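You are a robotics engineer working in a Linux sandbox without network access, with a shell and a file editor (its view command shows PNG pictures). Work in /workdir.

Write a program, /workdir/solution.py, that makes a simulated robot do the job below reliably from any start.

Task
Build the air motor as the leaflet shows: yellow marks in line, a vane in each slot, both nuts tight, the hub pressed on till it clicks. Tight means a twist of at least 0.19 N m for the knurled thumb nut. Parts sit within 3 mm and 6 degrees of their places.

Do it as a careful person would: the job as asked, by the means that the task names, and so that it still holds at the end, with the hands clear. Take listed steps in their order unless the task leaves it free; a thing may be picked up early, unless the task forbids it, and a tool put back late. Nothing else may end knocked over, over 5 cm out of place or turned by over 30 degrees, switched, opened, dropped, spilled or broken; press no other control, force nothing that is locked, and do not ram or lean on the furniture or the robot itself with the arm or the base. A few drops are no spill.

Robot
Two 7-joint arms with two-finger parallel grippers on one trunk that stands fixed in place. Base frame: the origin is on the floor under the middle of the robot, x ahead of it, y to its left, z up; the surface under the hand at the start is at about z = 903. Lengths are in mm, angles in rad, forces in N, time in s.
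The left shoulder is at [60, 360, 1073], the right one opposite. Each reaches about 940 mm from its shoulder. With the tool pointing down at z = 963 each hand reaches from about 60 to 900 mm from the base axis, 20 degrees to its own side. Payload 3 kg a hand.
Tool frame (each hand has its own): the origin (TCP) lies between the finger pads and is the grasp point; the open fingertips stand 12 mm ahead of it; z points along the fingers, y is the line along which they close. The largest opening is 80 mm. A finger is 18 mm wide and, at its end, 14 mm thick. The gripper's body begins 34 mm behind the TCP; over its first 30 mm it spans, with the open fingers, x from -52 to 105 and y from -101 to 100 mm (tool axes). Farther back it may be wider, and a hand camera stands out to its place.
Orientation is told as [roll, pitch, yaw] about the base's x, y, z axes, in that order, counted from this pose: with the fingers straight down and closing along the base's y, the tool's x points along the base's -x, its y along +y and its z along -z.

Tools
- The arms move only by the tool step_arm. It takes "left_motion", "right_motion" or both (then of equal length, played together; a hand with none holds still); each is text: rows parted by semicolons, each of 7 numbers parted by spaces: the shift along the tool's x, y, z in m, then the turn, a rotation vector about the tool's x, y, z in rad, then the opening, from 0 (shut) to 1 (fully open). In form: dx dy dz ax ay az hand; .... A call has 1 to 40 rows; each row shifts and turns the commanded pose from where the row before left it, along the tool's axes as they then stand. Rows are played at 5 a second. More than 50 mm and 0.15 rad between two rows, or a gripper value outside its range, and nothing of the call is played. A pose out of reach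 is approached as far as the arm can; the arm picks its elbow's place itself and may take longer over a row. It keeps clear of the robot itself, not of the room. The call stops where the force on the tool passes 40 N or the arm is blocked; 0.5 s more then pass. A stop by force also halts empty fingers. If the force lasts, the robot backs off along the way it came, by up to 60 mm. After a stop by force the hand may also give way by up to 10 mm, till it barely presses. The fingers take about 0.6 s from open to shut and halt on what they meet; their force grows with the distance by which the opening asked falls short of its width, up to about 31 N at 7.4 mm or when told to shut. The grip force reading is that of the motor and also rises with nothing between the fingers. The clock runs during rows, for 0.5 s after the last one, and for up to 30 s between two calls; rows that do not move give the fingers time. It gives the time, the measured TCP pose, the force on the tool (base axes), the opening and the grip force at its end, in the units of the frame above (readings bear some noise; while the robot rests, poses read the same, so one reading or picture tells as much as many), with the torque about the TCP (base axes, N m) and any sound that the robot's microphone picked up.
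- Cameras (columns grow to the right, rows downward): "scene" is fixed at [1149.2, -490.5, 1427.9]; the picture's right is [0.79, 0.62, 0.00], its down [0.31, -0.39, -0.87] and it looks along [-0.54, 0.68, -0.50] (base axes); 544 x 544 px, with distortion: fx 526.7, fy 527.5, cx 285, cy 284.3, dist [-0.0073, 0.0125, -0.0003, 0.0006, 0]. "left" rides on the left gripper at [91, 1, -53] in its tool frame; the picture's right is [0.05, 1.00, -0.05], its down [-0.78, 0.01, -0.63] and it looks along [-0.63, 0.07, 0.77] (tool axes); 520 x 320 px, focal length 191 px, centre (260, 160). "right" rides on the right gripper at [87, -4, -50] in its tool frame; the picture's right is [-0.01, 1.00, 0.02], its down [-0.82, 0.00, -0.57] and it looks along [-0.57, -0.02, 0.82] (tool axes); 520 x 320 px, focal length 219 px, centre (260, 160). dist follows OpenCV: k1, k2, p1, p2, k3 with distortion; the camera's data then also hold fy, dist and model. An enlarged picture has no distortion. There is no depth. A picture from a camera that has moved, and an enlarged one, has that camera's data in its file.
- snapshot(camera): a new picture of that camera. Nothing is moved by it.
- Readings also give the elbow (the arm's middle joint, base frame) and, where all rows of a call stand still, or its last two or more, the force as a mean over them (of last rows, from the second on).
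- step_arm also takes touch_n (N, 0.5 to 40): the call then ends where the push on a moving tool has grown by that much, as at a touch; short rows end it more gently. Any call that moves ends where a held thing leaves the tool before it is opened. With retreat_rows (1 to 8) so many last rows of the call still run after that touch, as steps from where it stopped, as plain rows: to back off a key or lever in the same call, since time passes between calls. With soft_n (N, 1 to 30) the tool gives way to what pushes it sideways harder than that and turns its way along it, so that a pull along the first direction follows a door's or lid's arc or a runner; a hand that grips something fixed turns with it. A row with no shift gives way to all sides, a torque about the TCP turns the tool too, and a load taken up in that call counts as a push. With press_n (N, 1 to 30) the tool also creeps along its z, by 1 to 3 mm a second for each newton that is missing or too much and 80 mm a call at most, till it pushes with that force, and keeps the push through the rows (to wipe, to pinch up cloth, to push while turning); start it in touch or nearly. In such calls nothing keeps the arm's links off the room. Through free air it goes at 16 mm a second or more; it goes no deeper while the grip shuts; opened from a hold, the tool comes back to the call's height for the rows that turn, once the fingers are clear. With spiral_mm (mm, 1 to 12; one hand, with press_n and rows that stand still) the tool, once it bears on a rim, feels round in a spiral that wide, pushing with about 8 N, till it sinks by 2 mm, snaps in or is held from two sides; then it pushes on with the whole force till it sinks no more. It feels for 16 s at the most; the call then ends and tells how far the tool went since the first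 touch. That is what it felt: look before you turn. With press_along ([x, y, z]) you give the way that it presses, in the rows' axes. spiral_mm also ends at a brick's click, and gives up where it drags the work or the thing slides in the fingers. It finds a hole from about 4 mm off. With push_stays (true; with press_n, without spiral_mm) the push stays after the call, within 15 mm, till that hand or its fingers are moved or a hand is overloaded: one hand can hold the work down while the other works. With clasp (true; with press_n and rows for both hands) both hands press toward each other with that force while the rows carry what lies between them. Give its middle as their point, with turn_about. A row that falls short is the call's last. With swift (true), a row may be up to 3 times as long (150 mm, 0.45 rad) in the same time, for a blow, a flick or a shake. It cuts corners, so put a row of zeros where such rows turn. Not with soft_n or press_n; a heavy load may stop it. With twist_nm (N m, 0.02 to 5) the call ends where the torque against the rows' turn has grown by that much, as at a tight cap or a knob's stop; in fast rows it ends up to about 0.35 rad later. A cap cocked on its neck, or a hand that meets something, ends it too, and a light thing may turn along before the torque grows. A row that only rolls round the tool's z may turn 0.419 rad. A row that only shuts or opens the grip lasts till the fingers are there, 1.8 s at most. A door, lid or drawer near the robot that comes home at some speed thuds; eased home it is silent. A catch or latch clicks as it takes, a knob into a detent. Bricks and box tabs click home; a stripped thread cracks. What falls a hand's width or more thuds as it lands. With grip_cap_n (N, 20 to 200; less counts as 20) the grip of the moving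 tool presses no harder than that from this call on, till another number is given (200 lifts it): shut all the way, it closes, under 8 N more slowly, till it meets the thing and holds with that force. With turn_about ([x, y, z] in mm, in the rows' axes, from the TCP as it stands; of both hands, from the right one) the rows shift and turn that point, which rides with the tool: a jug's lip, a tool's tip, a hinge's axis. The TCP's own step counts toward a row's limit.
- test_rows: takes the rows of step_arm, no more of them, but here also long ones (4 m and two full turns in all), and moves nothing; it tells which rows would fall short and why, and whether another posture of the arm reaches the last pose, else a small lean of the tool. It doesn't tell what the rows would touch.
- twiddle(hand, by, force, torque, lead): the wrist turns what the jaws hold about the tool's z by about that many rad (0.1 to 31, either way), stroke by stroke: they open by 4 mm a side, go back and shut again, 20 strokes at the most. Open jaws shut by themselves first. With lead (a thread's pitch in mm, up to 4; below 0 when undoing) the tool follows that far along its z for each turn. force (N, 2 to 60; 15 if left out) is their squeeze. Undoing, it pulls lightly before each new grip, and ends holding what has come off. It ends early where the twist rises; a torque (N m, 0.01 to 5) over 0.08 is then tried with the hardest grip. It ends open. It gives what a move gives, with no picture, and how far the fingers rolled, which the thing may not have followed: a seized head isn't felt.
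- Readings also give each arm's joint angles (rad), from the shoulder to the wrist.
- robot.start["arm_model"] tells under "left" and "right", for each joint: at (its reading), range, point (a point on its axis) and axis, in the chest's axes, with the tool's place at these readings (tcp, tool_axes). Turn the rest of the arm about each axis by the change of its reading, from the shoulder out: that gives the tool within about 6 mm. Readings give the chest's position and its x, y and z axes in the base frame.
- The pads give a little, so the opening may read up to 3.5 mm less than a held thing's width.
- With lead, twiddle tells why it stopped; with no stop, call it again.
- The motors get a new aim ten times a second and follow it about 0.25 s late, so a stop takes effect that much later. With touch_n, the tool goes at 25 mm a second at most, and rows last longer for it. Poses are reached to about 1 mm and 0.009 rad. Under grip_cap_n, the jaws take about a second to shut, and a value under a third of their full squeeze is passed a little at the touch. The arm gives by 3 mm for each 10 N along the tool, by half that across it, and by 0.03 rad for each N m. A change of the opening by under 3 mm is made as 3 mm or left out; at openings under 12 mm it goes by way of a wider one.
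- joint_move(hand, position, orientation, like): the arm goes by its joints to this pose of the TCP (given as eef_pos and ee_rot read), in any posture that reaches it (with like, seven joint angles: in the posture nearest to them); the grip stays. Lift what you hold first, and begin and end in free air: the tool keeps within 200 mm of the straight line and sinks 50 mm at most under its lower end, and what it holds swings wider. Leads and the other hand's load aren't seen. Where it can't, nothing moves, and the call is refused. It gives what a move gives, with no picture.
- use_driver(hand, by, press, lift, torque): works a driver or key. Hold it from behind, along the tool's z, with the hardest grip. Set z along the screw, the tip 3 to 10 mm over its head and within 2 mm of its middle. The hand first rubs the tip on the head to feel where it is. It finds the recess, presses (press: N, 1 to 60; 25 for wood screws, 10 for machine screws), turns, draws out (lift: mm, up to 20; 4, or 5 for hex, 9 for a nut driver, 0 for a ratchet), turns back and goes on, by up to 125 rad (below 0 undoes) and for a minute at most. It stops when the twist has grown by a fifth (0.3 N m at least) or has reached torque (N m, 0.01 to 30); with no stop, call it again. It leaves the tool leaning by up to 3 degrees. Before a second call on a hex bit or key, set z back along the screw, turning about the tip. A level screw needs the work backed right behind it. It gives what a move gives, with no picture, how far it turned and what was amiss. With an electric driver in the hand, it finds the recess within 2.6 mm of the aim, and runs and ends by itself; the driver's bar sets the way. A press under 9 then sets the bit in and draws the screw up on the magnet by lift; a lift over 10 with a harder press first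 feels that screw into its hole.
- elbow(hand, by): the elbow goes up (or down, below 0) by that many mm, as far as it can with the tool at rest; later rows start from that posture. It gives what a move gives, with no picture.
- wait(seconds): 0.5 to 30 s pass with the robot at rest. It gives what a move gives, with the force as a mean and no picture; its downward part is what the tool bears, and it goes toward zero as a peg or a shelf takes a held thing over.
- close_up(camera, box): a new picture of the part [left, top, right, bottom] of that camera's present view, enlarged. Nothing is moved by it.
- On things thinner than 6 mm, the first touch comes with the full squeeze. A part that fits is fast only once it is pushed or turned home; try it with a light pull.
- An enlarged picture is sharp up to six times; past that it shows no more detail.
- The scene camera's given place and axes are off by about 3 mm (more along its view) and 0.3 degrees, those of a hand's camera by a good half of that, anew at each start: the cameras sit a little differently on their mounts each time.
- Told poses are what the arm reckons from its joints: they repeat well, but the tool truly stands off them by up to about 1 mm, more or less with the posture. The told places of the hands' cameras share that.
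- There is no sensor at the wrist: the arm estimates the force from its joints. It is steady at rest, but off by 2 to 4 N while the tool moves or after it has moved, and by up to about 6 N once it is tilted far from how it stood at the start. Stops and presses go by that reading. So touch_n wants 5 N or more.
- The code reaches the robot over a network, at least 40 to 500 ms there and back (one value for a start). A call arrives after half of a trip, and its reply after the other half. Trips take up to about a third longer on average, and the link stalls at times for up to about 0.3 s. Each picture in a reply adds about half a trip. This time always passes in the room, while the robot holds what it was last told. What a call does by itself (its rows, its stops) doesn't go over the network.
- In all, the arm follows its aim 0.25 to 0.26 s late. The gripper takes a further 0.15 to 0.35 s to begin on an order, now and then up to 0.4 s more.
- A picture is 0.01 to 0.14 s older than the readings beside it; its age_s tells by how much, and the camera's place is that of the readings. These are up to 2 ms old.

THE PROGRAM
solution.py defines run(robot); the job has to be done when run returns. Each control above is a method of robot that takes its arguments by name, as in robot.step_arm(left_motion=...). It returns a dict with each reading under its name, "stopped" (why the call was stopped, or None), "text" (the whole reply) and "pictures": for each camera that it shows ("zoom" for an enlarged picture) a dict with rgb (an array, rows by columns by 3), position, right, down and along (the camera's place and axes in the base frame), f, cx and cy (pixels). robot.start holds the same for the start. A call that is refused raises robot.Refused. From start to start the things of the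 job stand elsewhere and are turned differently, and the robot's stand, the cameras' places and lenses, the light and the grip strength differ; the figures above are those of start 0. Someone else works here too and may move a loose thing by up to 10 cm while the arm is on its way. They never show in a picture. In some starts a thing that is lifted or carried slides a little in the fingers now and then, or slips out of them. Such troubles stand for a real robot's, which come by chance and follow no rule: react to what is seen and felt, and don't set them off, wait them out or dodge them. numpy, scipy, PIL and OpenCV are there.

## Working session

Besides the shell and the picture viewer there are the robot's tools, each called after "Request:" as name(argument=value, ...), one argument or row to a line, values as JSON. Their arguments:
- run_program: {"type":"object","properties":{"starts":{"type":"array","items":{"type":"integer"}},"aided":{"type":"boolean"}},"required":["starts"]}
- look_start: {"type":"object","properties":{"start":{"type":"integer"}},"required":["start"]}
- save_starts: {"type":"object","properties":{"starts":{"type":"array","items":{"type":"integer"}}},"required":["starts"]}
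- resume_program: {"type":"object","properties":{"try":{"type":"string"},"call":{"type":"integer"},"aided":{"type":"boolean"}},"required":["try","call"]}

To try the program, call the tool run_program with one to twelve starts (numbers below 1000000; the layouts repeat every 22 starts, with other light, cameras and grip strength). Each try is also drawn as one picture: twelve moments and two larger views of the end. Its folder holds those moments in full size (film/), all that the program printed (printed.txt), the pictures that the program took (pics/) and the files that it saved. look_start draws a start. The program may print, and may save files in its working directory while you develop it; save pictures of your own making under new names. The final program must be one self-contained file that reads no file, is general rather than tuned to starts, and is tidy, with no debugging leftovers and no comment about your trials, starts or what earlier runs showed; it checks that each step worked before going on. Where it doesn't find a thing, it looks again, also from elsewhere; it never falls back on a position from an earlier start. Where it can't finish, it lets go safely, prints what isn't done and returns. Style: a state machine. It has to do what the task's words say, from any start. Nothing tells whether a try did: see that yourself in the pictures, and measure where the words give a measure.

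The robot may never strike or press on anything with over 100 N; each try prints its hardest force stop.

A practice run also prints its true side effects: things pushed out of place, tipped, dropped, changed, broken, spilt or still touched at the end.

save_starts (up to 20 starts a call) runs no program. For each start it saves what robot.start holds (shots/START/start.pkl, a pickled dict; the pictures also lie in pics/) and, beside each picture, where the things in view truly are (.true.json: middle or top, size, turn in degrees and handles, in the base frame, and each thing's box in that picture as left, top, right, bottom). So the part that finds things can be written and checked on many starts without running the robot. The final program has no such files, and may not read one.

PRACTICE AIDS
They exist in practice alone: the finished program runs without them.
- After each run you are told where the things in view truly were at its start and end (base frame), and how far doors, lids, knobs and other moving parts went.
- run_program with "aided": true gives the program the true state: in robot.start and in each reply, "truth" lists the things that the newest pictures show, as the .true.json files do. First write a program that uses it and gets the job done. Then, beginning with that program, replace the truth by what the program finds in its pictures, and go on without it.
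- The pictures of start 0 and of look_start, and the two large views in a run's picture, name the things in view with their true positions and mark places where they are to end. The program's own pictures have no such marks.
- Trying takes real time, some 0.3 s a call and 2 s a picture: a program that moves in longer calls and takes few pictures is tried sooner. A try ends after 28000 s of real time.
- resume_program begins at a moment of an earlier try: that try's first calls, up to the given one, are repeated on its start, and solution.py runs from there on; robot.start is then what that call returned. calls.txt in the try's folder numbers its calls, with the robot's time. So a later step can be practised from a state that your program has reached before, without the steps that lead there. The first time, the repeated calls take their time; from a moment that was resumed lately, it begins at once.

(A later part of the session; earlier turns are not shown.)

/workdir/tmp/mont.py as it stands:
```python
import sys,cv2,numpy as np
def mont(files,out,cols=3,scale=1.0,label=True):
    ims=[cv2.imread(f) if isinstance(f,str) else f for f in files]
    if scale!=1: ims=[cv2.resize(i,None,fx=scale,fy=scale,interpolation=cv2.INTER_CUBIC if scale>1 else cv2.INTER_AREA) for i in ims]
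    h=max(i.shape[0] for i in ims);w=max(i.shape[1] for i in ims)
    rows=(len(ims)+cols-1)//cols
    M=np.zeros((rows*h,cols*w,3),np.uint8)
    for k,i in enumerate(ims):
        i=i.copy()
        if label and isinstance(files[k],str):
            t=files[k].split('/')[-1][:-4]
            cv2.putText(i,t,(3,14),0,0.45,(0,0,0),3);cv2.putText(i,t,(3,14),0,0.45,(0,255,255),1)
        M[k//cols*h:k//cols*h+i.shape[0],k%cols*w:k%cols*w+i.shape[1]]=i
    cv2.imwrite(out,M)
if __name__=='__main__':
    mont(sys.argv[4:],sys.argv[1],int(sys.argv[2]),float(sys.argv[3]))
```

```bash
cd /workdir && cat src/e_arm.py src/d_bench.py src/b_parts.py
```

```text
# ---------------------------------------------------------------- arms


class Chain:
    """Forward and inverse kinematics of one arm, for many postures at once."""

    MARGINS = np.array([0.12, 0.12, 0.12, 0.12, 0.2, 0.15, 0.35])
    STRETCHED = 0.62

    def __init__(self, model, chest):
        self.rest = np.array(model["at"])
        self.low, self.high = np.array(model["range"]).T + [self.MARGINS, -self.MARGINS]
        self.low[3] = self.STRETCHED
        self.points = carry(chest, model["point"])
        self.axes = unit(np.array(model["axis"]) @ chest[:3, :3].T)
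        self.tool = shift(*model["tcp"])
        self.tool[:3, :3] = np.array(model["tool_axes"]).T
        self.tool = chest @ self.tool
        self.shoulder = self.points[0]
        self.twists = np.zeros((7, 1, 4, 4))
        self.twists[:, 0, :3, :3] = np.cross(np.eye(3), self.axes[:, None])
        self.twists[:, 0, :3, 3] = np.cross(self.points, self.axes)

    def forward(self, joints):
        """Tool poses, and a point and the axis of each joint, for rows of joint angles."""
        angles = (joints - self.rest).T[..., None, None]
        steps = np.eye(4) + np.sin(angles) * self.twists + (1 - np.cos(angles)) * (self.twists @ self.twists)
        poses = np.stack(list(itertools.accumulate(steps, np.matmul)), 1)
        points, axes = ((poses[..., :3, :3] @ vectors[..., None])[..., 0] for vectors in (self.points, self.axes))
        return poses[:, -1] @ self.tool, points + poses[..., :3, 3], axes

    def forearms(self, joints):
        """For each posture, a frame in the wrist whose x is the wrist's axis and whose z reaches to the elbow."""
        _, points, axes = self.forward(joints)
        frames = np.tile(np.eye(4), (len(joints), 1, 1))
        frames[:, :3, 0], frames[:, :3, 2], frames[:, :3, 3] = axes[:, 5], points[:, 3] - points[:, 5], points[:, 5]
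        return frames

    def solve(self, goals, seeds, rounds=25):
        """Joint angles with the elbow up, and whether each goal is reached."""
        goals = np.asarray(goals)
        joints = np.array(np.broadcast_to(seeds, (len(goals), 7)))
        for _ in range(rounds):
            poses, points, axes = self.forward(joints)
            miss = goals[:, :3, :3] @ poses[:, :3, :3].transpose(0, 2, 1)
            sines = miss[:, [2, 0, 1], [1, 2, 0]] - miss[:, [1, 2, 0], [2, 0, 1]]
            twist = unit(sines) * np.arctan2(np.linalg.norm(sines, axis=1), miss.trace(0, 1, 2) - 1)[:, None]
            error = np.c_[(goals - poses)[:, :3, 3] / 300, twist, -0.03 * joints[:, 2]]
            slope = np.zeros((len(goals), 7, 7))
            slope[..., :3] = np.cross(axes, poses[:, None, :3, 3] - points) / 300
            slope[..., 3:6] = axes
            slope[:, 2, 6] = 0.03
            step = np.linalg.solve(slope @ slope.transpose(0, 2, 1) + 1e-3 * np.eye(7), slope @ error[..., None])[..., 0]
            step /= np.maximum(1, np.abs(step).max(1, keepdims=True) / 0.35)
            joints = np.clip(joints + step, self.low, self.high)
        return joints, np.abs(error[:, :6]).max(1) < 0.003

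    def postures(self, goals):
        """As solve, beginning from a plain posture that faces each goal."""
        goals = np.asarray(goals)
        out = goals[:, :3, 3] - self.shoulder
        bearing = np.arctan2(out[:, 1], out[:, 0])
        heading = np.arctan2(-goals[:, 0, 1] - goals[:, 1, 0], goals[:, 1, 1] - goals[:, 0, 0])
        sense = np.sign(self.axes[0, 2])
        seeds = np.tile([0.0, 0.3, 0.0, 1.7, 0.0, 1.1, 0.0], (len(goals), 1))
        seeds[:, 0] = sense * bearing
        middle = (self.low[6] + self.high[6]) / 2
        seeds[:, 6] = middle + wrapped(sense * (bearing - heading) - middle)
        return self.solve(goals, seeds)

    def strain(self, joints):
        """A cost that grows as the arm nears the end of its reach or of a joint's range."""
        room = np.minimum(joints - self.low, self.high - joints)
        return np.maximum(0.3 - room, 0).sum(1)


class Setback(Exception):
    """A step did not work."""


class Arm:
    """One arm with its gripper and its camera. The aim is the commanded pose, to which rows add."""

    def __init__(self, robot, name):
        self.robot, self.name, self.clicks = robot, name, 0
        self.note(robot.start)
        self.aim, self.adrift, self.opening = self.pose, False, WIDEST
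        chest = shift(*robot.start["chest position"])
        chest[:3, :3] = np.array(robot.start["chest axes"]).T
        self.chain = Chain(robot.start["arm_model"][name], chest)
        self.side = np.sign(self.chain.shoulder[1])
        picture = robot.start["pictures"][name]
        self.mount, self.mount_error = inverse(self.pose) @ camera_pose(picture), np.eye(4)
        self.focal, self.frame = picture["f"], np.array(picture["rgb"].shape[1::-1], float)

    def note(self, reply):
        self.reply = reply
        roll, pitch, yaw = reply[f"{self.name}_ee_rot"]
        self.pose = shift(*reply[f"{self.name}_eef_pos"]) @ turn(z=yaw) @ turn(y=pitch) @ turn(x=roll) @ DOWN
        self.joints = np.array(reply[f"{self.name}_joint angles"])
        self.width, self.twist = reply[f"{self.name}_gripper_width"], reply[f"{self.name}_ft_torque"][2]
        self.clicks += any(line.startswith("heard") and ("click" in line or "snap" in line)
                           for line in reply.get("text", "").splitlines())

    def play(self, poses, **options):
        """Play one row for each pose; tell whether the rows ran to their end."""
        for first in range(0, len(poses), 40):
            aims, rows = [self.aim], []
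            for pose in poses[first:first + 40]:
                change = inverse(aims[-1]) @ pose
                way, twist = change[:3, 3].round(1), turn_between(np.eye(4), change).round(3)
                aims.append(aims[-1] @ shift(*way) @ turn(*twist))
                rows.append(" ".join(f"{value:.4f}" for value in (*way / 1000, *twist, self.opening / WIDEST)))
            self.note(self.robot.step_arm(**{f"{self.name}_motion": ";".join(rows)}, **options))
            self.aim, stop = aims[-1], self.reply["stopped"]
            if "press_n" in options or stop and "row's line" not in stop:
                self.aim, self.adrift = self.pose, True
            elif stop:
                nearest = min(aims, key=lambda aim: gap(aim, self.pose))
                self.aim = raised(nearest, self.pose[2, 3] - nearest[2, 3])
            if stop:
                return False
        return True

    def move(self, *goals, pace=30.0, swing=0.14, **options):
        """Go through the poses, by at most pace mm and swing rad a row."""
        poses = [self.aim]
        for goal in goals:
            poses += steps_between(poses[-1], goal, pace, swing)
        return self.play(poses[1:], **options)

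    def go(self, *goals, **options):
        """Move through free air and come to rest."""
        for _ in range(3):
            if not self.move(*goals, goals[-1], **options):
                raise Setback(f"the {self.name} arm was {self.reply['stopped']}")
            astray = gap(self.aim, self.pose) > 3.5
            share = 1 if astray or self.adrift else 0.2
            self.aim = turned(shift(*share * (self.pose - self.aim)[:3, 3]) @ self.aim, share * turn_between(self.aim, self.pose))
            self.adrift, goals = False, goals[-1:]
            if not astray:
                return
        raise Setback(f"the {self.name} arm fell short")

    def feel_down(self, goal, force=8.0, pace=2.5):
        """Go straight down until the goal or a touch that repeats; tell how far above the goal that is."""
        height = np.inf
        while not self.move(goal, pace=pace, touch_n=force) and self.pose[2, 3] < height - 0.7:
            height, pace = self.pose[2, 3], min(pace, 1.5)
        return self.pose[2, 3] - goal[2, 3]

    def push_down(self, force, rows=6, **options):
        self.play([self.aim] * rows, press_n=force, press_along=[float(v) for v in -self.aim[2, :3]], **options)

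    def spin(self, angle, creep=0.0):
        """Let the fingers get to their opening, then turn clockwise about the TCP by an angle, and slowly on by creep."""
        axis, swing = (self.aim[:3, 2], 0.4) if tilt_of(self.aim) > np.pi - 0.02 else (-UP, 0.14)
        angles = np.r_[np.sign(angle) * spread_over(0, abs(angle), swing), angle + spread_over(0, creep, 0.03)]
        if not self.play([turned(self.aim, part * axis) for part in angles]):
            raise Setback(f"the {self.name} hand was {self.reply['stopped']}")

    def set_opening(self, opening):
        self.opening = opening
        self.play([self.aim] * (2 + int(abs(opening - self.width) / 25)))

    def lift(self, height):
        self.go(raised(self.aim, height), pace=7)

    def twiddle(self, **options):
        self.note(self.robot.twiddle(hand=self.name, **options))
        self.aim, self.adrift, self.opening = self.pose, True, min(self.width, WIDEST)

    def view_of(self, picture):
        self.pose = camera_pose(picture) @ inverse(self.mount)
        return View(picture, self.pose @ self.mount_error @ self.mount, [(fingers(round(self.width)), self.pose)])

    def wide_view(self):
        return self.view_of(self.robot.snapshot(camera=self.name)["pictures"][self.name])

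    def close_view(self, point, span):
        """An enlarged picture that takes in span mm round a point."""
        local = carry(inverse(self.pose @ self.mount), point)
        gain = self.focal / max(local[2], 1.0)
        half = self.frame / 2 * np.clip(span * gain / self.frame[1], 1 / 6, 1)
        middle = np.clip(self.frame / 2 + local[:2] * gain, half, self.frame - half)
        box = [float(v) for v in (*(middle - half), *(middle + half))]
        return self.view_of(self.robot.close_up(camera=self.name, box=box)["pictures"]["zoom"])

    def calibrate(self):
        """Find where the camera truly sits, from how it sees the open fingertips."""
        view = self.close_view(carry(self.pose, [5, 0, 0]), 74)
        view.screens = []
        tool, tips = self.pose, fingertip_edges(WIDEST)
        moves = lattice((8.1, 8.1, 8.1), 0.8)
        guess = shift(*moves[scan(tips, tool, moves, [view], 0.6, step=1.0).argmax()]) @ tool
        found = fit(tips, guess, [view], (2, 2, 2, 0.002, 0.002, 0.002), widths=(0.8, 0.4, 0.2, 0.15))
        if found.support < 0.55:
            raise Setback(f"the {self.name} camera does not show its fingertips clearly")
        self.mount_error = inverse(found.pose) @ tool @ self.mount_error


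# ---------------------------------------------------------------- what is known of the bench

SURE, DOUBTFUL = 0.6, 0.2  # the merits above which a find is taken to be real, and below which it is not
SMUDGE = 3.0  # the height given to whatever shows on the floor but is too low to be measured


@dataclass(eq=False)
class Thing:
    kind: str
    shape: Shape
    pose: np.ndarray
    merit: float = 1.0
    refusals: int = 0

    @property
    def middle(self):
        return carry(self.pose, self.shape.middle)

    @property
    def skin(self):
        return carry(self.pose, self.shape.skin)


class Bench:
    """The motor as far as it is built, the finds that may be loose parts, and points on whatever else stands about."""

    def __init__(self, base_pose, size):
        self.size, self.shapes = size, kit_shapes(size)
        self.base = Thing("base", self.shapes["base"], base_pose)
        self.built, self.leads, self.duds = [self.base], [], []
        self.tall, self.smudges, self.grey = np.zeros((0, 3)), np.zeros((0, 3)), None

    @property
    def board_top(self):
        return self.base.pose[2, 3]

    @property
    def table_top(self):
        return self.board_top - BOARD_THICKNESS * self.size

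    @property
    def clutter(self):
        return np.vstack([self.tall, self.smudges])

    def at(self, x=0.0, y=0.0, z=0.0):
        """The pose at a nominal place in the frame of the motor's base."""
        return self.base.pose @ shift(x * self.size, y * self.size, z * self.size)

    def beyond_board(self, points):
        """How far outside the board's outline each point is; below zero, inside."""
        local = carry(inverse(self.at(*BOARD_CENTRE)), points)[..., :2]
        return (np.abs(local) - BOARD_HALF * self.size).max(-1)

    def floor(self, points):
        return np.where(self.beyond_board(points) < 0, self.board_top, self.table_top)

    def fitted(self, kind):
        return [thing for thing in self.built if thing.kind == kind]

    def likeliest(self, kind):
        """The best finds of a kind, as many as are still to be fitted."""
        leads = [thing for thing in self.leads if thing.kind == kind and thing.merit > DOUBTFUL]
        return sorted(leads, key=lambda thing: -thing.merit)[:KIT[kind] - len(self.fitted(kind))]

    @property
    def things(self):
        return self.built + [thing for kind in KIT for thing in self.likeliest(kind)]

    def others(self, *without):
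        return [(thing.shape, thing.pose) for thing in self.things if thing not in without]


def apart_from(things, points):
    """The points that do not lie on one of the things."""
    for thing in things:
        skin = thing.skin
        points = points[(cKDTree(skin[:, :2]).query(points[:, :2])[0] > 20) | (points[:, 2] > skin[:, 2].max() + 30)]
    return points


@dataclass
class Area:
    """A rectangle on the bench."""
    centre: np.ndarray
    half: tuple

    def spots(self, step):
        return carry(self.centre, lattice((*self.half, 0), step))

    def holds(self, points):
        return (np.abs(carry(inverse(self.centre), points)[..., :2]) < self.half).all(-1)


class Relief:
    """A map of the heights round a place, each raised to the highest within a margin."""

    def __init__(self, bench, centre, half, margin, without=None, cluttered=True):
        reach = 2 if margin < 3 else 4
        self.cell, self.corner = margin / reach, centre[:2] - half
        self.count = int(2 * half / self.cell) + 1
        heights = np.full((self.count, self.count), bench.table_top, np.float32)
        board = Block(*BOARD_HALF, -1, 0, at=BOARD_CENTRE).scaled(bench.size)
        blocks = [(board, bench.base.pose)] + [(b, pose) for shape, pose in bench.others(without) for b in shape.blocks]
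        hulls = [carry(pose, np.vstack([block.rim(block.low), block.rim(block.high)])) for block, pose in blocks]
        for hull in sorted(hulls, key=lambda points: points[:, 2].max()):
            cv2.fillConvexPoly(heights, cv2.convexHull(self.cells(hull)), float(hull[:, 2].max()))
        if cluttered:
            near = bench.clutter
            near = near[(np.abs(near[:, :2] - centre[:2]) < half - self.cell).all(1)]
            np.maximum.at(heights.T, tuple(self.cells(near).T), near[:, 2])
        disc = np.linalg.norm(lattice((reach, reach), 1), axis=1) < reach + 0.3
        self.heights = cv2.dilate(heights, disc.reshape(2 * reach + 1, -1).astype(np.uint8))

    def cells(self, points):
        return np.rint((points[:, :2] - self.corner) / self.cell).astype(np.int32)

    def under(self, points):
        return np.c_[points[:, :2], self.heights.T[tuple(self.cells(points).T)]]

    def headroom(self, poses, points):
        """How high the lowest of the points is above the map, in each pose."""
        if not len(poses):
            return np.zeros(0)
        onto_map = np.diag([1 / self.cell, 1 / self.cell, 1, 1]) @ shift(*-self.corner) @ poses
        points = np.c_[points, np.ones(len(points))].T.astype(np.float32)
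        x, y, z = (onto_map[:, k].astype(np.float32) @ points for k in range(3))
        return (z - cv2.remap(self.heights, x, y, cv2.INTER_NEAREST, borderMode=cv2.BORDER_REPLICATE)).min(1)


# ---------------------------------------------------------------- the gripper

FINGERTIP = 12.0
WIDEST = 80.0
PALM = Shape([Block(18.5, 101, -58, -34, 4), Block(26, 103, -75, -58, 8), Block(31, 104, -106, -75, 10),
              Block(17, 16.5, -80, -45, at=(-36, 0)), Block(14, 14, -90, -50, at=(96, 0)),
              Block(48, 14, -104, -64, at=(70, 0))], step=7.0)
WRIST = Shape([rod(46, -170, -106), rod(60, -270, -170), Block(32, 102, -160, -106, 20)], step=15.0)


@lru_cache(maxsize=None)
def fingers(opening):
    sections = [(8.8, 0, 14.4, -5.5, 9.5), (6.8, 0, 14.4, 9.5, FINGERTIP), (9.3, 8.3, 19.0, -11, -5.5),
                (9.8, 11, 22.5, -17, -11), (10.6, 11, 26.4, -34, -17)]
    return Shape([Block(half, (outer - inner) / 2, low, high, at=(0, side * (opening + inner + outer) / 2))
                  for side in (-1, 1) for half, inner, outer, low, high in sections], step=3.5)


def fingertip_edges(opening):
    """The edges of the fingertips as the hand's own camera sees them."""
    edges = [[(8.66, 9.43, -4.5), (8.66, 9.43, 7)], [(8.66, 14.35, -4.5), (8.66, 14.35, 7)],
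             [(8.66, 2, -5.52), (8.66, 14, -5.52)], [(-8.66, 1.5, -5.52), (-8.66, 7.7, -5.52)],
             [(-8, 8.29, -5.52), (8, 8.29, -5.52)], [(6.7, 1.5, 11.32), (6.7, 13.5, 11.32)]]
    cores = [Block(1, 1, -1, 0, at=(0, side * (opening / 2 + 5))) for side in (-1, 1)]
    return Shape(cores, [(np.array(edge) + [0, opening / 2, 0]) * [1, side, 1] for edge in edges for side in (-1, 1)])


# ---------------------------------------------------------------- the kit, at its nominal size

KIT = {"cylinder": 1, "plate": 1, "bearing": 2, "hub": 1, "vane": 4, "rotor": 1, "nut": 2}
TABLE_HEIGHT = 901.0
BOARD_CENTRE, BOARD_HALF, BOARD_THICKNESS = np.array([0.0, -30.0]), np.array([280.0, 120.0]), 12.0
STUD_X, STUD_TOP = 40.0, 99.0
DECK, CYLINDER_TOP, PLATE_TOP, POCKET_DEPTH = 32.0, 71.7, 84.7, 8.0
ROTOR_FOOT, ROTOR_FACE, ROTOR_LENGTH = 24.2, 46.8, 79.0
SHAFT_TOP = ROTOR_FOOT + ROTOR_LENGTH
VANE_RADIUS, HUB_BORE = 14.7, 14.0
VANE_HOLDER = Shape([Block(9, 5, 0, 11)])


def kit_shapes(size):
    """Every shape stands on its own z = 0; the yellow marks face its -y."""
    studs = [(side * STUD_X, 0) for side in (-1, 1)]
    quarters = np.arange(4) * np.pi / 2

    def slab(low, high):
        return Block(52, 28, low, high, 7.4)

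    foot, deck = Block(84.4, 51.4, 0, 16), slab(16, DECK)
    stripe = [[(x, -28, DECK), (x, -28, 16), (x, -48, 16)] for x in (-4.1, 4.1)]
    base = ([foot, deck, *(rod(3, DECK, STUD_TOP, at) for at in studs)],
            [foot.rim(0), foot.rim(16), deck.rim(16), deck.rim(DECK), ring(15.3, DECK), *stripe])

    bearing = [rod(13.9, 0, 7.9)], [ring(13.8, 0), *(ring(r, 7.9) for r in (13.8, 11.74, 8.03, 6.85))]

    slots = [line for side in (-1, 1) for line in (
        [(8, side * 3.05, ROTOR_FACE), (19.5, side * 3.05, ROTOR_FACE)],
        [(8, side * 2.25, 7.8), (19.5, side * 2.25, 7.8)],
        [(19.9, side * 2.25, 7.8), (19.9, side * 2.25, ROTOR_FACE - 1)])]
    rotor = ([rod(19.96, 7.8, ROTOR_FACE), rod(6, 0, ROTOR_LENGTH)],
             [ring(4.8, 0), ring(6, 1.2), ring(4.8, ROTOR_LENGTH), ring(6, ROTOR_LENGTH - 1.2),
              *(ring(19.96, z, start=a + 0.17, end=a + 1.4) for a in quarters for z in (7.8, ROTOR_FACE)),
              *(carry(turn(z=a), line) for a in quarters for line in slots)])

    body = slab(0, 39.7)
    faces = [line for z in (0, 39.7) for line in (body.rim(z), ring(22.5, z, (0, 2.3)), *(ring(4.47, z, at) for at in studs))]
    cylinder = [body], [*faces, *([(x, -28, 0), (x, -28, 39.7), (x, -23.5, 39.7)] for x in (-4.1, 4.1))]

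    blade = Block(6.1, 1.92, 0, 38.6)
    vane = [blade], [blade.rim(0), blade.rim(38.6)]

    lid = slab(0, 13)
    plate = [lid], [lid.rim(0), lid.rim(13), ring(15.3, 13), ring(7, 0), *(ring(3.3, z, at) for at in studs for z in (0, 13))]

    nut = ([rod(11.6, 5.2, 15.7), rod(6.9, 0, 5.2)],
           [ring(11.6, 15.7), ring(11.6, 5.2), ring(6.9, 0), ring(3.3, 0), ring(3.3, 15.7)])

    dogs = [Block(2.66, 3, 23.55, 29.75, at=(7.32, 0), yaw=k * 2 * np.pi / 3) for k in range(3)]
    hub = ([rod(10.95, 0, 23.55), *dogs],
           [ring(10.95, 0), ring(10.95, 23.55), ring(7.3, 0), *(dog.rim(29.75) for dog in dogs)])

    drawn = dict(base=base, bearing=bearing, rotor=rotor, cylinder=cylinder, vane=vane, plate=plate, nut=nut, hub=hub)
    return {name: Shape([block.scaled(size) for block in blocks], [np.array(line) * size for line in lines])
            for name, (blocks, lines) in drawn.items()}
```

```bash
cd /workdir && cat dev/harness.py dev/common.py dev/ed.py
```

```text
"""Dev only: logs calls and fits, saves overlays and checkpoints. exec'd after the joined source."""
import sys,os,pickle,time,re,traceback,glob
np.set_printoptions(precision=2,suppress=True,linewidth=220)
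MAXCALLS=900; MAXWALL=7000; T0=time.time()
class Proxy:
    def __init__(s,r,n=0): s.r=r; s.start=r.start; s.Refused=r.Refused; s.n=n
    def __getattr__(s,name):
        def call(**k):
            s.n+=1
            if s.n>MAXCALLS or time.time()-T0>MAXWALL: raise RuntimeError('guard')
            r=getattr(s.r,name)(**k)
            if name not in('snapshot','close_up'):
                h=k.get('hand') or ('left' if 'left_motion' in k else 'right')
                m=k.get(h+'_motion','')
                o={a:(np.round(b,2).tolist() if a!='hand' else b) for a,b in k.items() if 'motion' not in a}
                extra=[l for l in r['text'].splitlines() if not re.match(r'(left|right)[_ ](eef|ee_|cont|ft_|grip|joint|elbow|mean)|chest|time_s|stops so',l)]
                print(f"  #{s.n} {r['time_s']:.0f}s {name[:4]} {h[0]} {m.count(';')+1}r {o or ''} p{np.array(r[h+'_eef_pos'])} F{np.array(r[h+'_contact_force'])} T{np.array(r[h+'_ft_torque'])} w{r[h+'_gripper_width']} g{r[h+'_grip_force']:.0f} q{np.array(r[h+'_joint angles'])[[2,3,6]]}",re.sub(r'the force on the tool changed by as much.*?tool got','touch',' / '.join(extra))[:500])
            return r
        return call
_fit=fit; SHOW=[0]
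def overlay(view,shape,pose,others,size=1.):
    im=np.ascontiguousarray(view.rgb[...,::-1].clip(0,255).astype('u1'))
    for q in view.project(view.outline(shape,pose,1.0 if shape.reach<45 else 2.0,others,size)[0]):
        if np.abs(q).max()<2000: cv2.circle(im,tuple(int(x) for x in np.round(q*16)),9,(0,255,0),-1,cv2.LINE_AA,4)
    return im
def fit(shape,pose,views,spread,others=(),**k):
    f=_fit(shape,pose,views,spread,others,**k)
    who=sys._getframe(1).f_code.co_name
    if who not in QUIET and not (who=='find_base' and len(views)==2):
        A=k.get('axes',np.eye(4))[:3,:3]
        kind=[n for n,s in (JOB.bench.shapes.items() if JOB.bench else []) if s is shape]
        SHOW[0]+=1
        print(f"  fit{SHOW[0]:03d} {who} {kind} sup {f.support:.2f} d{(carry(f.pose,shape.middle)-carry(pose,shape.middle))@A} r{np.degrees(turn_between(pose,f.pose))@A} at{carry(f.pose,shape.middle)} tilt {np.degrees(tilt_of(f.pose)):.1f}"+(f" size {f.size:.4f}" if abs(f.size-1)>1e-4 else ''))
        cv2.imwrite(f'fits/{SHOW[0]:03d}.jpg',np.hstack([overlay(v,shape,f.pose,others,f.size) for v in views[:3]]))
    return f
QUIET={'rate','<listcomp>','<genexpr>'}
_find=Finder.find
def _find2(self,*a,**k):
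    t=time.process_time(); r=_find(self,*a,**k)
    print('  found',self.kind,f'{time.process_time()-t:.0f}s',' | '.join(f'{t.merit:.2f} {t.middle.round()} t{np.degrees(tilt_of(t.pose)):.0f}' for t in r[:6]))
    if len(self.views)<3 and r:
        SHOW[0]+=1; cv2.imwrite(f'fits/{SHOW[0]:03d}.jpg',np.hstack([overlay(v,r[0].shape,r[0].pose,self.others) for v in self.views])); print(f'  fit{SHOW[0]:03d} INSPECT {self.kind} {r[0].merit:.2f}')
    return r
Finder.find=_find2
_feel=Arm.feel_down
def _feel2(self,*a,**k):
    r=_feel(self,*a,**k); print(f'  left {sys._getframe(1).f_code.co_name} {r:.1f}'); return r
Arm.feel_down=_feel2
_painted=painted
def painted(*a):
    r=_painted(*a); L=sys._getframe(1).f_locals
    if 'seat' in L: print(f"CHECK {L['step'].name} sup {L['found'].support:.2f} paint {r:.2f}",carry(L['found'].pose,L['top'])-carry(L['seat'],L['top']),f"tilt {np.degrees(tilt_of(L['found'].pose)):.1f}")
    return r
_plan=Planner.plan
def plan_move(*a,**k):
    t=time.process_time(); p=_plan(*a,**k)
    print(f'  plan {time.process_time()-t:.1f}s',p and f'{p.arm.name} cost {p.cost:.2f} grip {p.grip.cost:.2f} at{p.grip.pose[:3,3]} z{p.grip.pose[:3,2]} pick {p.pick.cost:.2f} z{p.pick.pose[:3,2]} x{p.pick.pose[:3,0]}'); return p
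Planner.plan=plan_move
class Saver(pickle.Pickler):
    def persistent_id(s,o):
        if isinstance(o,Proxy): return 'robot'
        if isinstance(o,View): return 'none'
        if isinstance(o,State): return 'state:'+o.name
        if isinstance(o,Step): return 'step:'+o.name
        if isinstance(o,type) and globals().get(o.__name__) is o and o.__module__==__name__: return 'class:'+o.__name__
class Loader(pickle.Unpickler):
    def persistent_load(s,p):
        k,_,n=p.partition(':')
        return {'robot':lambda:ROBOT,'none':lambda:None,'state':lambda:State[n],'class':lambda:globals()[n],'step':lambda:[x for x in STEPS if x.name==n][0]}[k]()
_view_of=Arm.view_of
def view_of(self,picture):
    v=_view_of(self,picture)
    with open('views.pkl','ab') as f: pickle.dump(dict(n=ROBOT.n,state=JOB.state.name,step=JOB.todo[0].name if JOB.todo else '',hand=self.name,tool=self.pose,width=self.width,pose=v.pose,f=picture['f'],cx=picture['cx'],cy=picture['cy'],png=cv2.imencode('.png',np.ascontiguousarray(picture['rgb']))[1]),f)
    return v
Arm.view_of=view_of
def run(robot):
    global JOB,ROBOT
    out=sys.stdout; sys.stdout=open('log.txt','w',buffering=1)
    os.makedirs('fits',exist_ok=True); os.makedirs('ck',exist_ok=True)
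    ROBOT=Proxy(robot)
    if robot.start['time_s']>1:
        JOB=Loader(open(f'/workdir/runs/{RESUME[0]}/ck/{RESUME[1]}.pkl','rb')).load(); ROBOT.n=int(RESUME[1].split('_')[0])
    else: JOB=Assembly(ROBOT)
    def wrap(name):
        f=getattr(Assembly,name)
        def g(self):
            step=self.todo[0].name if self.todo else 'done'
            print(f'== {name} ({step}) call {ROBOT.n} cpu {time.process_time():.0f}')
            Saver(open(f'ck/{ROBOT.n}_{name}.pkl','wb')).dump(self)
            if (name,step)==STOP or name==STOP: return State.END
            return f(self)
        setattr(Assembly,name,g)
    for st in State:
        if hasattr(Assembly,st.name.lower()): wrap(st.name.lower())
    try:
        if 'experiment' in globals(): experiment(JOB)
        else: JOB.run()
    except Exception: traceback.print_exc(file=sys.stdout); print(traceback.format_exc()[-300:],file=out)
    import resource
    print('todo',len(JOB.todo),'calls',ROBOT.n,f'cpu {time.process_time():.0f}','MB',resource.getrusage(0).ru_maxrss//1024,file=out); sys.stdout=out
RESUME=STOP=None
START=int(re.search(r'start(\d+)',os.getcwd()+'start0').group(1))
import os,sys,pickle,glob,json,re,time
os.environ['OPENBLAS_NUM_THREADS']='1'
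sys.path.insert(0,'/workdir/tmp')
from mont import mont
import types
def load(pat='*'):
    src=''.join(open(f).read() for f in sorted(glob.glob(f'/workdir/src/{pat}.py')))
    open('/workdir/tmp/joined.py','w').write(src)
    m=types.ModuleType('joined'); sys.modules['joined']=m
    exec(compile(src,'/workdir/tmp/joined.py','exec'),m.__dict__)
    return {k:v for k,v in m.__dict__.items() if not k.startswith('__')}
import numpy as np,cv2
np.set_printoptions(precision=2,suppress=True,linewidth=200)
def draw(view,items,im=None,others=(),step=1.0,size=1.0):
    im=np.ascontiguousarray(view.rgb[...,::-1].clip(0,255).astype('u1')) if im is None else im
    for k,(shape,pose) in enumerate(items):
        for q in view.project(view.outline(shape,pose,step,others,size)[0]):
            if np.abs(q).max()<2000: cv2.circle(im,tuple(int(x) for x in np.round(q*16)),9,(0,255,0),-1,cv2.LINE_AA,4)
    return im
NAMES={'ball bearing':'bearing','slotted rotor':'rotor','red motor cylinder':'cylinder','rotor vane':'vane','motor end plate':'plate','knurled thumb nut':'nut','orange drive hub':'hub','air motor base':'base'}
def truth_of(n):
    n%=22
    th={(t['name'],tuple(t['centre'])):t for c in ['scene','right','left'] for t in json.load(open(f'/workdir/shots/{n}/pics/000_{c}.true.json'))['things']}
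    b=sorted([np.array(k[1]) for k in th if 'bearing' in k[0]],key=lambda p:p[1])
    cy=[t for t in th.values() if 'cylinder' in t['name']][0]
    u=(b[1]-b[0])/np.linalg.norm(b[1]-b[0]); s=cy['size'][0]/104; v=np.array([u[1],-u[0],0])
    base=b[0]+s*(-129.5*u+110*v-np.array([0,0,11]))
    return dict(base=base,yaw=np.arctan2(-u[1],-u[0]),s=s,things=[dict(t,kind=NAMES[t['name']]) for t in th.values() if t['name'] in NAMES and t['name']!='air motor base'])
def dev():
    """joined source + checkpoint loader + view loader"""
    G=load('*')
    class L(pickle.Unpickler):
        def persistent_load(s,p):
            k,_,n=p.partition(':')
            return {'robot':lambda:None,'none':lambda:None,'state':lambda:G['State'].__members__.get(n),'class':lambda:G[n],'step':lambda:[x for x in G['STEPS'] if x.name==n][0]}[k]()
    def ck(run,name): return L(open(glob.glob(f'/workdir/runs/{run}/ck/{name}*.pkl')[0],'rb')).load()
    def entries(run):
        out=[]
        with open(glob.glob(f'/workdir/runs/{run}/views.pkl')[0],'rb') as f:
            while True:
                try: out.append(pickle.load(f))
                except EOFError: return out
    def view(e):
        return G['View'](dict(e,rgb=cv2.imdecode(e['png'],1)),e['pose'],[(G['fingers'](round(e['width'])),e['tool'])])
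    G.update(ck=ck,entries=entries,mkview=view); return G
def edit(p,*pairs):
    import glob
    p=glob.glob('/workdir/src/'+p+'*')[0] if '/' not in p else p
    s=open(p).read()
    for a,b in pairs:
        if isinstance(a,tuple):
            assert s.count(a[0])==1,(p,a[0],s.count(a[0]))
            i=s.index(a[0]); j=s.index(a[1],i+1) if a[1] else len(s); s=s[:i]+b+s[j:]
        else:
            assert s.count(a)==1,(p,a,s.count(a)); s=s.replace(a,b)
    open(p,'w').write(s)
```

```bash
cd /workdir && cat src/g_find.py
```

```text
# ---------------------------------------------------------------- finding things

# Colours against the grey board: ranges of log(red / green), log(green / blue) and log(brightness).
PAINTS = {
    "cylinder": ((0.5, 4.0), (-0.9, 1.6), (-1.2, 2.0)),
    "plate": ((-0.15, 0.22), (-0.17, 0.25), (-0.3, 2.0)),
    "bearing": ((-0.2, 0.25), (-0.2, 0.5), (-3.0, 2.0)),
    "hub": ((0.38, 1.6), (0.08, 4.0), (-0.6, 2.0)),
    "vane": ((0.27, 0.9), (0.03, 1.3), (-1.0, 0.8)),
    "rotor": ((-0.2, 0.25), (-0.2, 0.4), (-3.0, 2.0)),
    "nut": ((-0.06, 0.45), (0.15, 1.5), (-1.2, 2.0)),
    "mark": ((-0.1, 0.55), (0.5, 4.0), (-0.5, 2.0)),
}
# How each part can lie, the likely ways and the others: turns about its x and y in degrees,
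# and how far a peg or a rest may hold it above the floor.
RESTS = {
    "cylinder": ([(0, 0, 0)], [(0, 180, 0), (90, 0, 0), (-90, 0, 0), (0, 90, 0), (0, -90, 0)]),
    "plate": ([(0, 0, 5)], [(0, 0, 0), (0, 180, 2), (90, 0, 0)]),
    "bearing": ([(0, 0, 7), (0, 0, 0)], [(0, 90, 0)]),
    "hub": ([(0, 90, 0), (0, 0, 0)], [(0, 180, 0)]),
    "vane": ([(0, 0, 0)], [(90, 0, 0), (0, 90, 0)]),
    "rotor": ([(0, 0, 0), (0, 90, 0)], [(0, 28, 0)]),
    "nut": ([(0, 0, 0), (0, 48, 0), (0, 90, 0)], [(0, 180, 0)]),
}


def board_colour(bench, views):
    """The colour that the grey board has in enlarged pictures."""
    points = carry(bench.at(*BOARD_CENTRE), lattice((*BOARD_HALF * bench.size, 0), 8))
    shown = [(view, view.project(points)) for view in views]
    return np.median(np.vstack([sample(view.rgb, pixels[None])[0, view.inside(pixels)] for view, pixels in shown]), axis=0)


def paint_map(bench, view, paint):
    """Where a view has one of the colours."""
    logs = np.log((view.rgb + 3) / (bench.grey + 3))
    tints = logs[..., 0] - logs[..., 1], logs[..., 1] - logs[..., 2], logs.max(2)
    shown = np.all([(low < tint) & (tint < high) for tint, (low, high) in zip(tints, PAINTS[paint])], axis=0)
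    glare = (view.rgb.max(2) > 235) & (view.rgb.min(2) > 190) & (paint == "nut")
    return (shown | glare).astype(np.float32)


def busy_map(view, radius):
    """Where a view shows edges, or has no room between them for a disc of that many pixels."""
    smooth = np.pad((view.tensor[1:-1, 1:-1, ::2].sum(2) < 2.5).astype(np.uint8), 1)
    cramped = (cv2.distanceTransform(smooth, cv2.DIST_L2, 5) < radius).astype(np.uint8)
    return cv2.distanceTransform(cramped, cv2.DIST_L2, 5) >= radius


def mean_over_views(views, images, points):
    """The mean, over the views that show each point, of an image that goes with each view."""
    total, count = np.zeros(len(points)), np.zeros(len(points))
    for view, image in zip(views, images):
        pixels = view.project(points)
        shown = view.inside(pixels)
        total[shown] += image[tuple(np.rint(pixels[shown]).astype(int).T[::-1])]
        count += shown
    return total / np.maximum(count, 1)


def painted(bench, views, paint, points):
    """The share of the points that show one of the colours."""
    return mean_over_views(views, [paint_map(bench, view, paint) for view in views], points).mean()


def resting(shape, attitude, point):
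    """The pose with the shape's middle over a point and its lowest part at that point's height."""
    pose = placed(attitude, point - attitude[:3, :3] @ shape.middle)
    return raised(pose, point[2] - carry(pose, shape.skin)[:, 2].min())


def peaks(points, scores, apart, count):
    """The indices of the best points that lie some way apart."""
    chosen, scores = [], scores.copy()
    while len(chosen) < count and len(scores) and scores.max() > 0:
        chosen.append(scores.argmax())
        scores[np.linalg.norm(points - points[chosen[-1]], axis=1) < apart] = 0
    return chosen


def twisted(shape, pose, twists):
    return [turned(pose, twist, carry(pose, shape.middle)) for twist in twists]


def hunt(shape, poses, views, moves, slack, others=()):
    """Among the shifts of the given poses, the one whose edges meet the pictures' best."""
    scores = np.array([scan(shape, pose, moves, views, slack, others) for pose in poses])
    which, move = np.unravel_index(scores.argmax(), scores.shape)
    return shift(*moves[move]) @ poses[which]


def attitudes_of(kind, steepest=np.inf):
    """The ways in which a part can lie, the upright one first, up to about a given tilt."""
    angles = sorted({rest[:2] for rests in RESTS[kind] for rest in rests}, key=lambda pair: (np.hypot(*pair), pair))
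    return [turn(*pair) for pair in np.radians(angles) if length(pair) < steepest + 0.3]


def settled(bench, thing):
    """The pose into which a thing that was let go will have tipped."""
    up = max((attitude[2, :3] for attitude in attitudes_of(thing.kind)), key=lambda axis: axis @ thing.pose[2, :3])
    pose = turned(thing.pose, np.cross(thing.pose[:3, :3] @ up, UP) * (up[2] > 0.9))
    return resting(thing.shape, pose, np.r_[carry(pose, thing.shape.middle)[:2], bench.floor(thing.middle)])


def stereo(one, other):
    """Points on whatever has texture, from two wide views taken a short way apart."""
    baseline = other.eye - one.eye
    across = unit(np.cross(one.pose[:3, 2], baseline))
    grid = lattice((300, 380), 1).reshape(601, 761, 2) / one.focal
    rays = grid @ [across, unit(baseline)] + np.cross(unit(baseline), across)
    pixels = [view.project(view.eye + 1000 * rays) for view in (one, other)]
    images = [sample(160 * np.sqrt(view.rgb / np.median(view.rgb)), where).clip(0, 255).astype(np.uint8)
              for view, where in zip((one, other), pixels)]
    matcher = cv2.StereoSGBM_create(0, 112, 7, 600, 4000, disp12MaxDiff=1, uniquenessRatio=15,
                                    speckleWindowSize=150, speckleRange=1)
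    parallax = matcher.compute(*images) / 16
    textured = np.abs(cv2.Scharr(images[0], cv2.CV_32F, 1, 0, scale=1 / 32)).max(2) > 2
    keep = (parallax > 5) & textured & one.inside(pixels[0], 6)
    points = one.eye + rays[keep] * (one.focal * length(baseline) / parallax[keep])[:, None]
    points = points[other.inside(other.project(points), 6) & one.unscreened(points) & other.unscreened(points)]
    cells, counts = np.unique(np.rint(points / 5), axis=0, return_counts=True)
    return 5 * cells[counts > 1]


def find_base(views):
    """The best fit of the motor's base: a light deck with a yellow mark on a dark foot."""
    shape = kit_shapes(1.0)["base"]
    middle = np.mean([view.eye for view in views], axis=0) * [1, 1, 0] + [250, 0, TABLE_HEIGHT + BOARD_THICKNESS]
    spots = middle + lattice((300, 600, 0), 4)
    lights = [np.log(view.rgb.mean(2) + 3) for view in views]
    yellows = [cv2.dilate(np.log((view.rgb[..., :2].min(2) + 20) / (view.rgb[..., 2] + 20)), np.ones((7, 7))) for view in views]
    deck = [(x, y, DECK) for x in (-28, 28) for y in (-14, 14)]
    foot = [(x, y, 16) for x in (-70, 70) for y in (-30, 30)] + [(x, -40, 16) for x in (-30, 30)]
    guesses = []
    for attitude in spins(60):
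        near = spots[mean_over_views(views, yellows, spots + carry(attitude, (0, -38, 16))) > 0.25]
        light, dark = ([mean_over_views(views, lights, near + p) for p in carry(attitude, probes)] for probes in (deck, foot))
        contrast = np.min(light, axis=0) - np.max(dark, axis=0)
        guesses += [(contrast[k], placed(attitude, near[k])) for k in peaks(near, contrast, 40, 2)]
    fits = []
    for _, guess in sorted(guesses, key=lambda entry: -entry[0])[:8]:
        guess = hunt(shape, twisted(shape, guess, lattice((0, 0, 0.16), 0.05)), views, lattice((12, 12, 16), 4), 3.0)
        fits.append(fit(shape, guess, views, (8, 8, 8, 0, 0, 0.1), widths=(4, 2.5, 1.5, 1), size_spread=0.05))
    return max(fits, key=lambda found: found.support, default=None)


def inner_points(shape, count):
    """Points spread a little way inside a shape's surface."""
    skin = shape.skin[np.linspace(0, len(shape.skin) - 1, count).astype(int)]
    return shape.middle + 0.8 * (skin - shape.middle)


def ribbing(view, pose, block):
    """From 0 to 1, how clearly the near side of a rod shows ribs along its axis."""
    points = np.vstack([carry(pose, ring(block.radius, z)) for z in np.linspace(block.low + 2.5, block.high - 2.5, 3)])
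    outward = np.tile(ring(1, 0) @ pose[:3, :3].T, (3, 1))
    facing = np.maximum((outward * unit(view.eye - points)).sum(1), 0) ** 2
    pixels = view.project(points)
    run = unit(view.project(points + pose[:3, 2]) - pixels)
    tensor = sample(cv2.blur(view.tensor, (5, 5)), pixels[None])[0]
    return np.average(view.edge_strength(tensor, run[:, 1], -run[:, 0])[1], weights=facing + 1e-9)


class Finder:
    """Looks for one kind of part in a set of views."""

    def __init__(self, bench, kind, views, centre, without=None):
        self.bench, self.kind, self.shape, self.views = bench, kind, bench.shapes[kind], views
        self.without = without
        self.others = [(thing.shape, thing.pose) for thing in bench.things if thing is not without and thing.merit > SURE]
        self.masks = {view: paint_map(bench, view, kind) * busy_map(view, 0.6 * self.shape.reach * view.pixels_per_mm(centre))
                      for view in views}

    def ranking(self, points):
        """For each point, the views' numbers in the order of how large and how whole they show a part there."""
        merits = []
        for view in self.views:
            pixels, scale = view.project(points), view.pixels_per_mm(points)
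            merits.append(np.minimum(np.minimum(pixels, view.size - pixels).min(-1), scale * self.shape.reach))
        return np.argsort(merits, axis=0)[::-1].T

    def fill(self, views, points):
        """The share of each row of points at which the views show something of the right colour."""
        share = mean_over_views(views, [self.masks[view] for view in views], points.reshape(-1, 3))
        return np.minimum(share.reshape(points.shape[:-1]).mean(-1) / (0.7 if self.kind in ("cylinder", "vane") else 0.9), 1)

    def room(self, points):
        """How far each point lies outside the things that are known."""
        return np.min([block.distance(carry(inverse(pose), points)) for shape, pose in self.others for block in shape.blocks], axis=0)

    def guesses(self, spots, attitude, count):
        """Rough poses, with their scores, in which the part would rest on one of the spots."""
        shape = self.shape
        middles = spots + carry(resting(shape, attitude, np.zeros(3)), shape.middle)
        window = (int(shape.reach * self.views[0].pixels_per_mm(spots.mean(0))) + 1,) * 2
        middles = middles[mean_over_views(self.views, [cv2.blur(self.masks[view], window) for view in self.views], middles) > 0.15]
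        middles = middles[self.room(middles) > 1]
        upright = abs(attitude[2, 2]) > 0.99
        turns = spins(1 if upright and self.kind in ("bearing", "nut") else 48 if shape.reach > 35 else 24)
        turns = turns[:len(turns) // 2] if upright and self.kind in ("plate", "rotor", "vane") else turns
        poses = turns @ attitude @ shift(*-shape.middle)
        scores = np.zeros((len(middles), len(poses)))
        patches = np.c_[self.ranking(middles)[:, :2], np.rint((middles - spots.mean(0))[:, :2] / 130)].astype(int)
        for patch in np.unique(patches, axis=0):
            inside = np.flatnonzero((patches == patch).all(1))
            centre, views = middles[inside].mean(0), [self.views[k] for k in patch[:2]]
            for k, pose in enumerate(poses):
                fill = self.fill(views, middles[inside, None] + carry(pose, inner_points(shape, 16)))
                filled = inside[fill > 0.65]
                if len(filled):
                    edges = scan(shape, shift(*centre) @ pose, middles[filled] - centre, views, 1.2 + shape.reach / 40,
                                 step=2.0 if shape.reach < 35 else 5.0)
                    scores[filled, k] = edges * fill[fill > 0.65]
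        return [(scores[k].max(), shift(*middles[k]) @ poses[scores[k].argmax()])
                for k in peaks(middles, scores.max(1), 0.5 * shape.reach, count)]

    def rate(self, guess):
        """The thing that fits best near a pose. Its merit tells how well edges, colours and the floor bear it out."""
        bench, kind, shape = self.bench, self.kind, self.shape
        views = [self.views[k] for k in self.ranking(carry(guess, shape.middle))[:3]]
        others = self.others + [(VANE_HOLDER, guess)] * int(kind == "vane" and tilt_of(guess) < 0.3)
        found = fit(shape, guess, views, (3, 3, 3, 0.15, 0.15, 0.2), others, widths=(2.0, 1.2, 0.6, 0.3))
        if kind in ("rotor", "hub"):
            twists = np.radians(np.arange(0, 120, 7.5))[:, None] * found.pose[:3, 2]
            guess = hunt(shape, twisted(shape, found.pose, twists), views, lattice((2, 2, 2), 1), 1.0)
            found = fit(shape, guess, views, (2, 2, 2, 0.1, 0.1, 0.1), others, widths=(1.5, 0.8, 0.4, 0.3))
        thing = Thing(kind, shape, found.pose)
        if kind in ("vane", "bearing") and found.pose[2, 2] < 0:
            thing.pose = found.pose @ shift(z=shape.height) @ turn(x=np.pi)
        sunk = np.percentile(bench.floor(thing.skin) - thing.skin[:, 2], 98)
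        inner = carry(thing.pose, inner_points(shape, 100))
        thing.merit = found.support * self.fill(views, inner) * np.clip(1.2 - 0.1 * sunk, 0.3, 1) * np.mean(self.room(inner) > -1)
        tilt = tilt_of(thing.pose)
        if tilt > 2:
            thing.merit *= 0.87
        elif kind == "cylinder":
            mark = carry(thing.pose, (lattice((2, 1, 0), 1) + (0, -25.8, 39.7)) * bench.size)
            thing.merit *= 0.75 + 0.25 * painted(bench, views, "mark", mark)
        elif kind == "vane" and tilt > 1:
            ends = carry(thing.pose, np.array([4, -4, shape.height - 4, shape.height + 4])[:, None] * UP)
            colours = np.log(sample(views[0].rgb, views[0].project(ends)[None])[0] + 10)
            thing.merit *= np.clip(5 * np.abs(colours[::2] - colours[1::2]).max(1).min(), 0.4, 1)
        elif kind == "nut":
            thing.merit *= 1 + np.sin(tilt) * (np.mean([ribbing(view, thing.pose, shape.blocks[0]) for view in views[:2]]) - 0.25)
        return thing

    def find(self, area, count, anyhow, poses=()):
        """Up to count things within an area or near the given poses, the best first.

        With anyhow, they may also lie in unlikely ways and on top of other things.
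        """
        bench, shape, (likely, unlikely) = self.bench, self.shape, RESTS[self.kind]
        spots = area.spots(1.5 + shape.reach / 30) * [1, 1, 0]
        edge = bench.beyond_board(spots)
        tops = Relief(bench, area.centre[:3, 3], length(area.half) + 5, 4.0, self.without, cluttered=False).under(spots)
        spots = np.vstack([spots[edge < 10] + bench.board_top * UP, spots[edge > -5] + bench.table_top * UP,
                           tops[(tops[:, 2] > bench.board_top + 5) & anyhow]])
        guesses = [guess for about_x, about_y, prop in likely + unlikely * anyhow
                   for guess in self.guesses(spots + prop * bench.size * UP, turn(*np.radians([about_x, about_y])), 2 * count)]
        guesses = [*poses, *(pose for _, pose in sorted(guesses, key=lambda entry: -entry[0])[:3 * count + 3])]
        if self.kind == "cylinder":
            guesses += [guess @ BACKWARD for guess in guesses]
        elif self.kind == "rotor":
            body = shape.blocks[0]
            guesses += [guess @ shift(z=body.low + body.high) @ DOWN for guess in guesses if tilt_of(guess) > 1]
        things = [self.rate(guess) for guess in guesses]
        return distinct(things)[:count]


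def distinct(things):
    """Finds of one kind without their doubles, the best first."""
    chosen = []
    for thing in sorted(things, key=lambda entry: -entry.merit):
        if all(length(thing.middle - other.middle) > 0.6 * thing.shape.reach for other in chosen):
            chosen.append(thing)
    return chosen


def take_stock(bench, area, tiles, sought):
    """Renew the finds within an area. The kind that is sought may lie in any way."""
    bench.leads = [thing for thing in bench.leads if not area.holds(thing.middle)]
    for kind, count in KIT.items():
        if len(bench.fitted(kind)) == count:
            continue
        spare = 2 if bench.shapes[kind].reach > 30 else 8
        finds = Finder(bench, kind, tiles, area.centre[:3, 3]).find(area, count + spare, kind == sought)
        for thing in finds:
            thing.merit *= 0.6 ** sum(dud.kind == kind and length(dud.middle - thing.middle) < 8 for dud in bench.duds)
        finds += [thing for thing in bench.leads if thing.kind == kind]
        bench.leads = [thing for thing in bench.leads if thing.kind != kind] + distinct(finds)


def tall_bodies(bench, cloud):
    """The points of large things beside the board. These are seen only in part, so they are made higher and deeper."""
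    heights, edge = cloud[:, 2] - bench.floor(cloud), bench.beyond_board(cloud)
    cloud = apart_from(bench.things, cloud[(heights > 24) & (heights < 300) & (edge > -15) & (edge < 450)])
    if not len(cloud):
        return cloud
    cells = tuple(((cloud - cloud.min(0)) // 10).astype(int).T)
    filled = np.zeros(np.max(cells, axis=1) + 1, bool)
    filled[cells] = True
    bodies = ndimage.label(filled, np.ones((3, 3, 3)))[0]
    cloud = cloud[np.bincount(bodies.ravel())[bodies[cells]] > 50]
    grown = [cloud + share * (cloud[:, 2:] - bench.table_top - 24) * (UP + bench.base.pose[:3, 1]) + aside
             for share in (0, 0.08, 0.16, 0.24) for aside in lattice((5, 5, 0), 5)[::2]]
    return 5 * np.unique(np.rint(np.vstack(grown) / 5), axis=0)


def map_clutter(bench, area, tiles, cloud):
    """Add the tall things round an area, and renew what shows on the board within it."""
    spots = area.spots(3)
    spots = spots[bench.beyond_board(spots) < -6]
    busy = [cv2.dilate((view.tensor[..., ::2].sum(2) > 12).astype(np.float32), np.ones((9, 9))) for view in tiles]
    smudges = spots[mean_over_views(tiles, busy, spots) > 0.7] + SMUDGE * UP
    bench.smudges = np.vstack([bench.smudges[~area.holds(bench.smudges)], smudges])
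    bench.tall = np.unique(np.vstack([bench.tall, tall_bodies(bench, cloud)]), axis=0)
```

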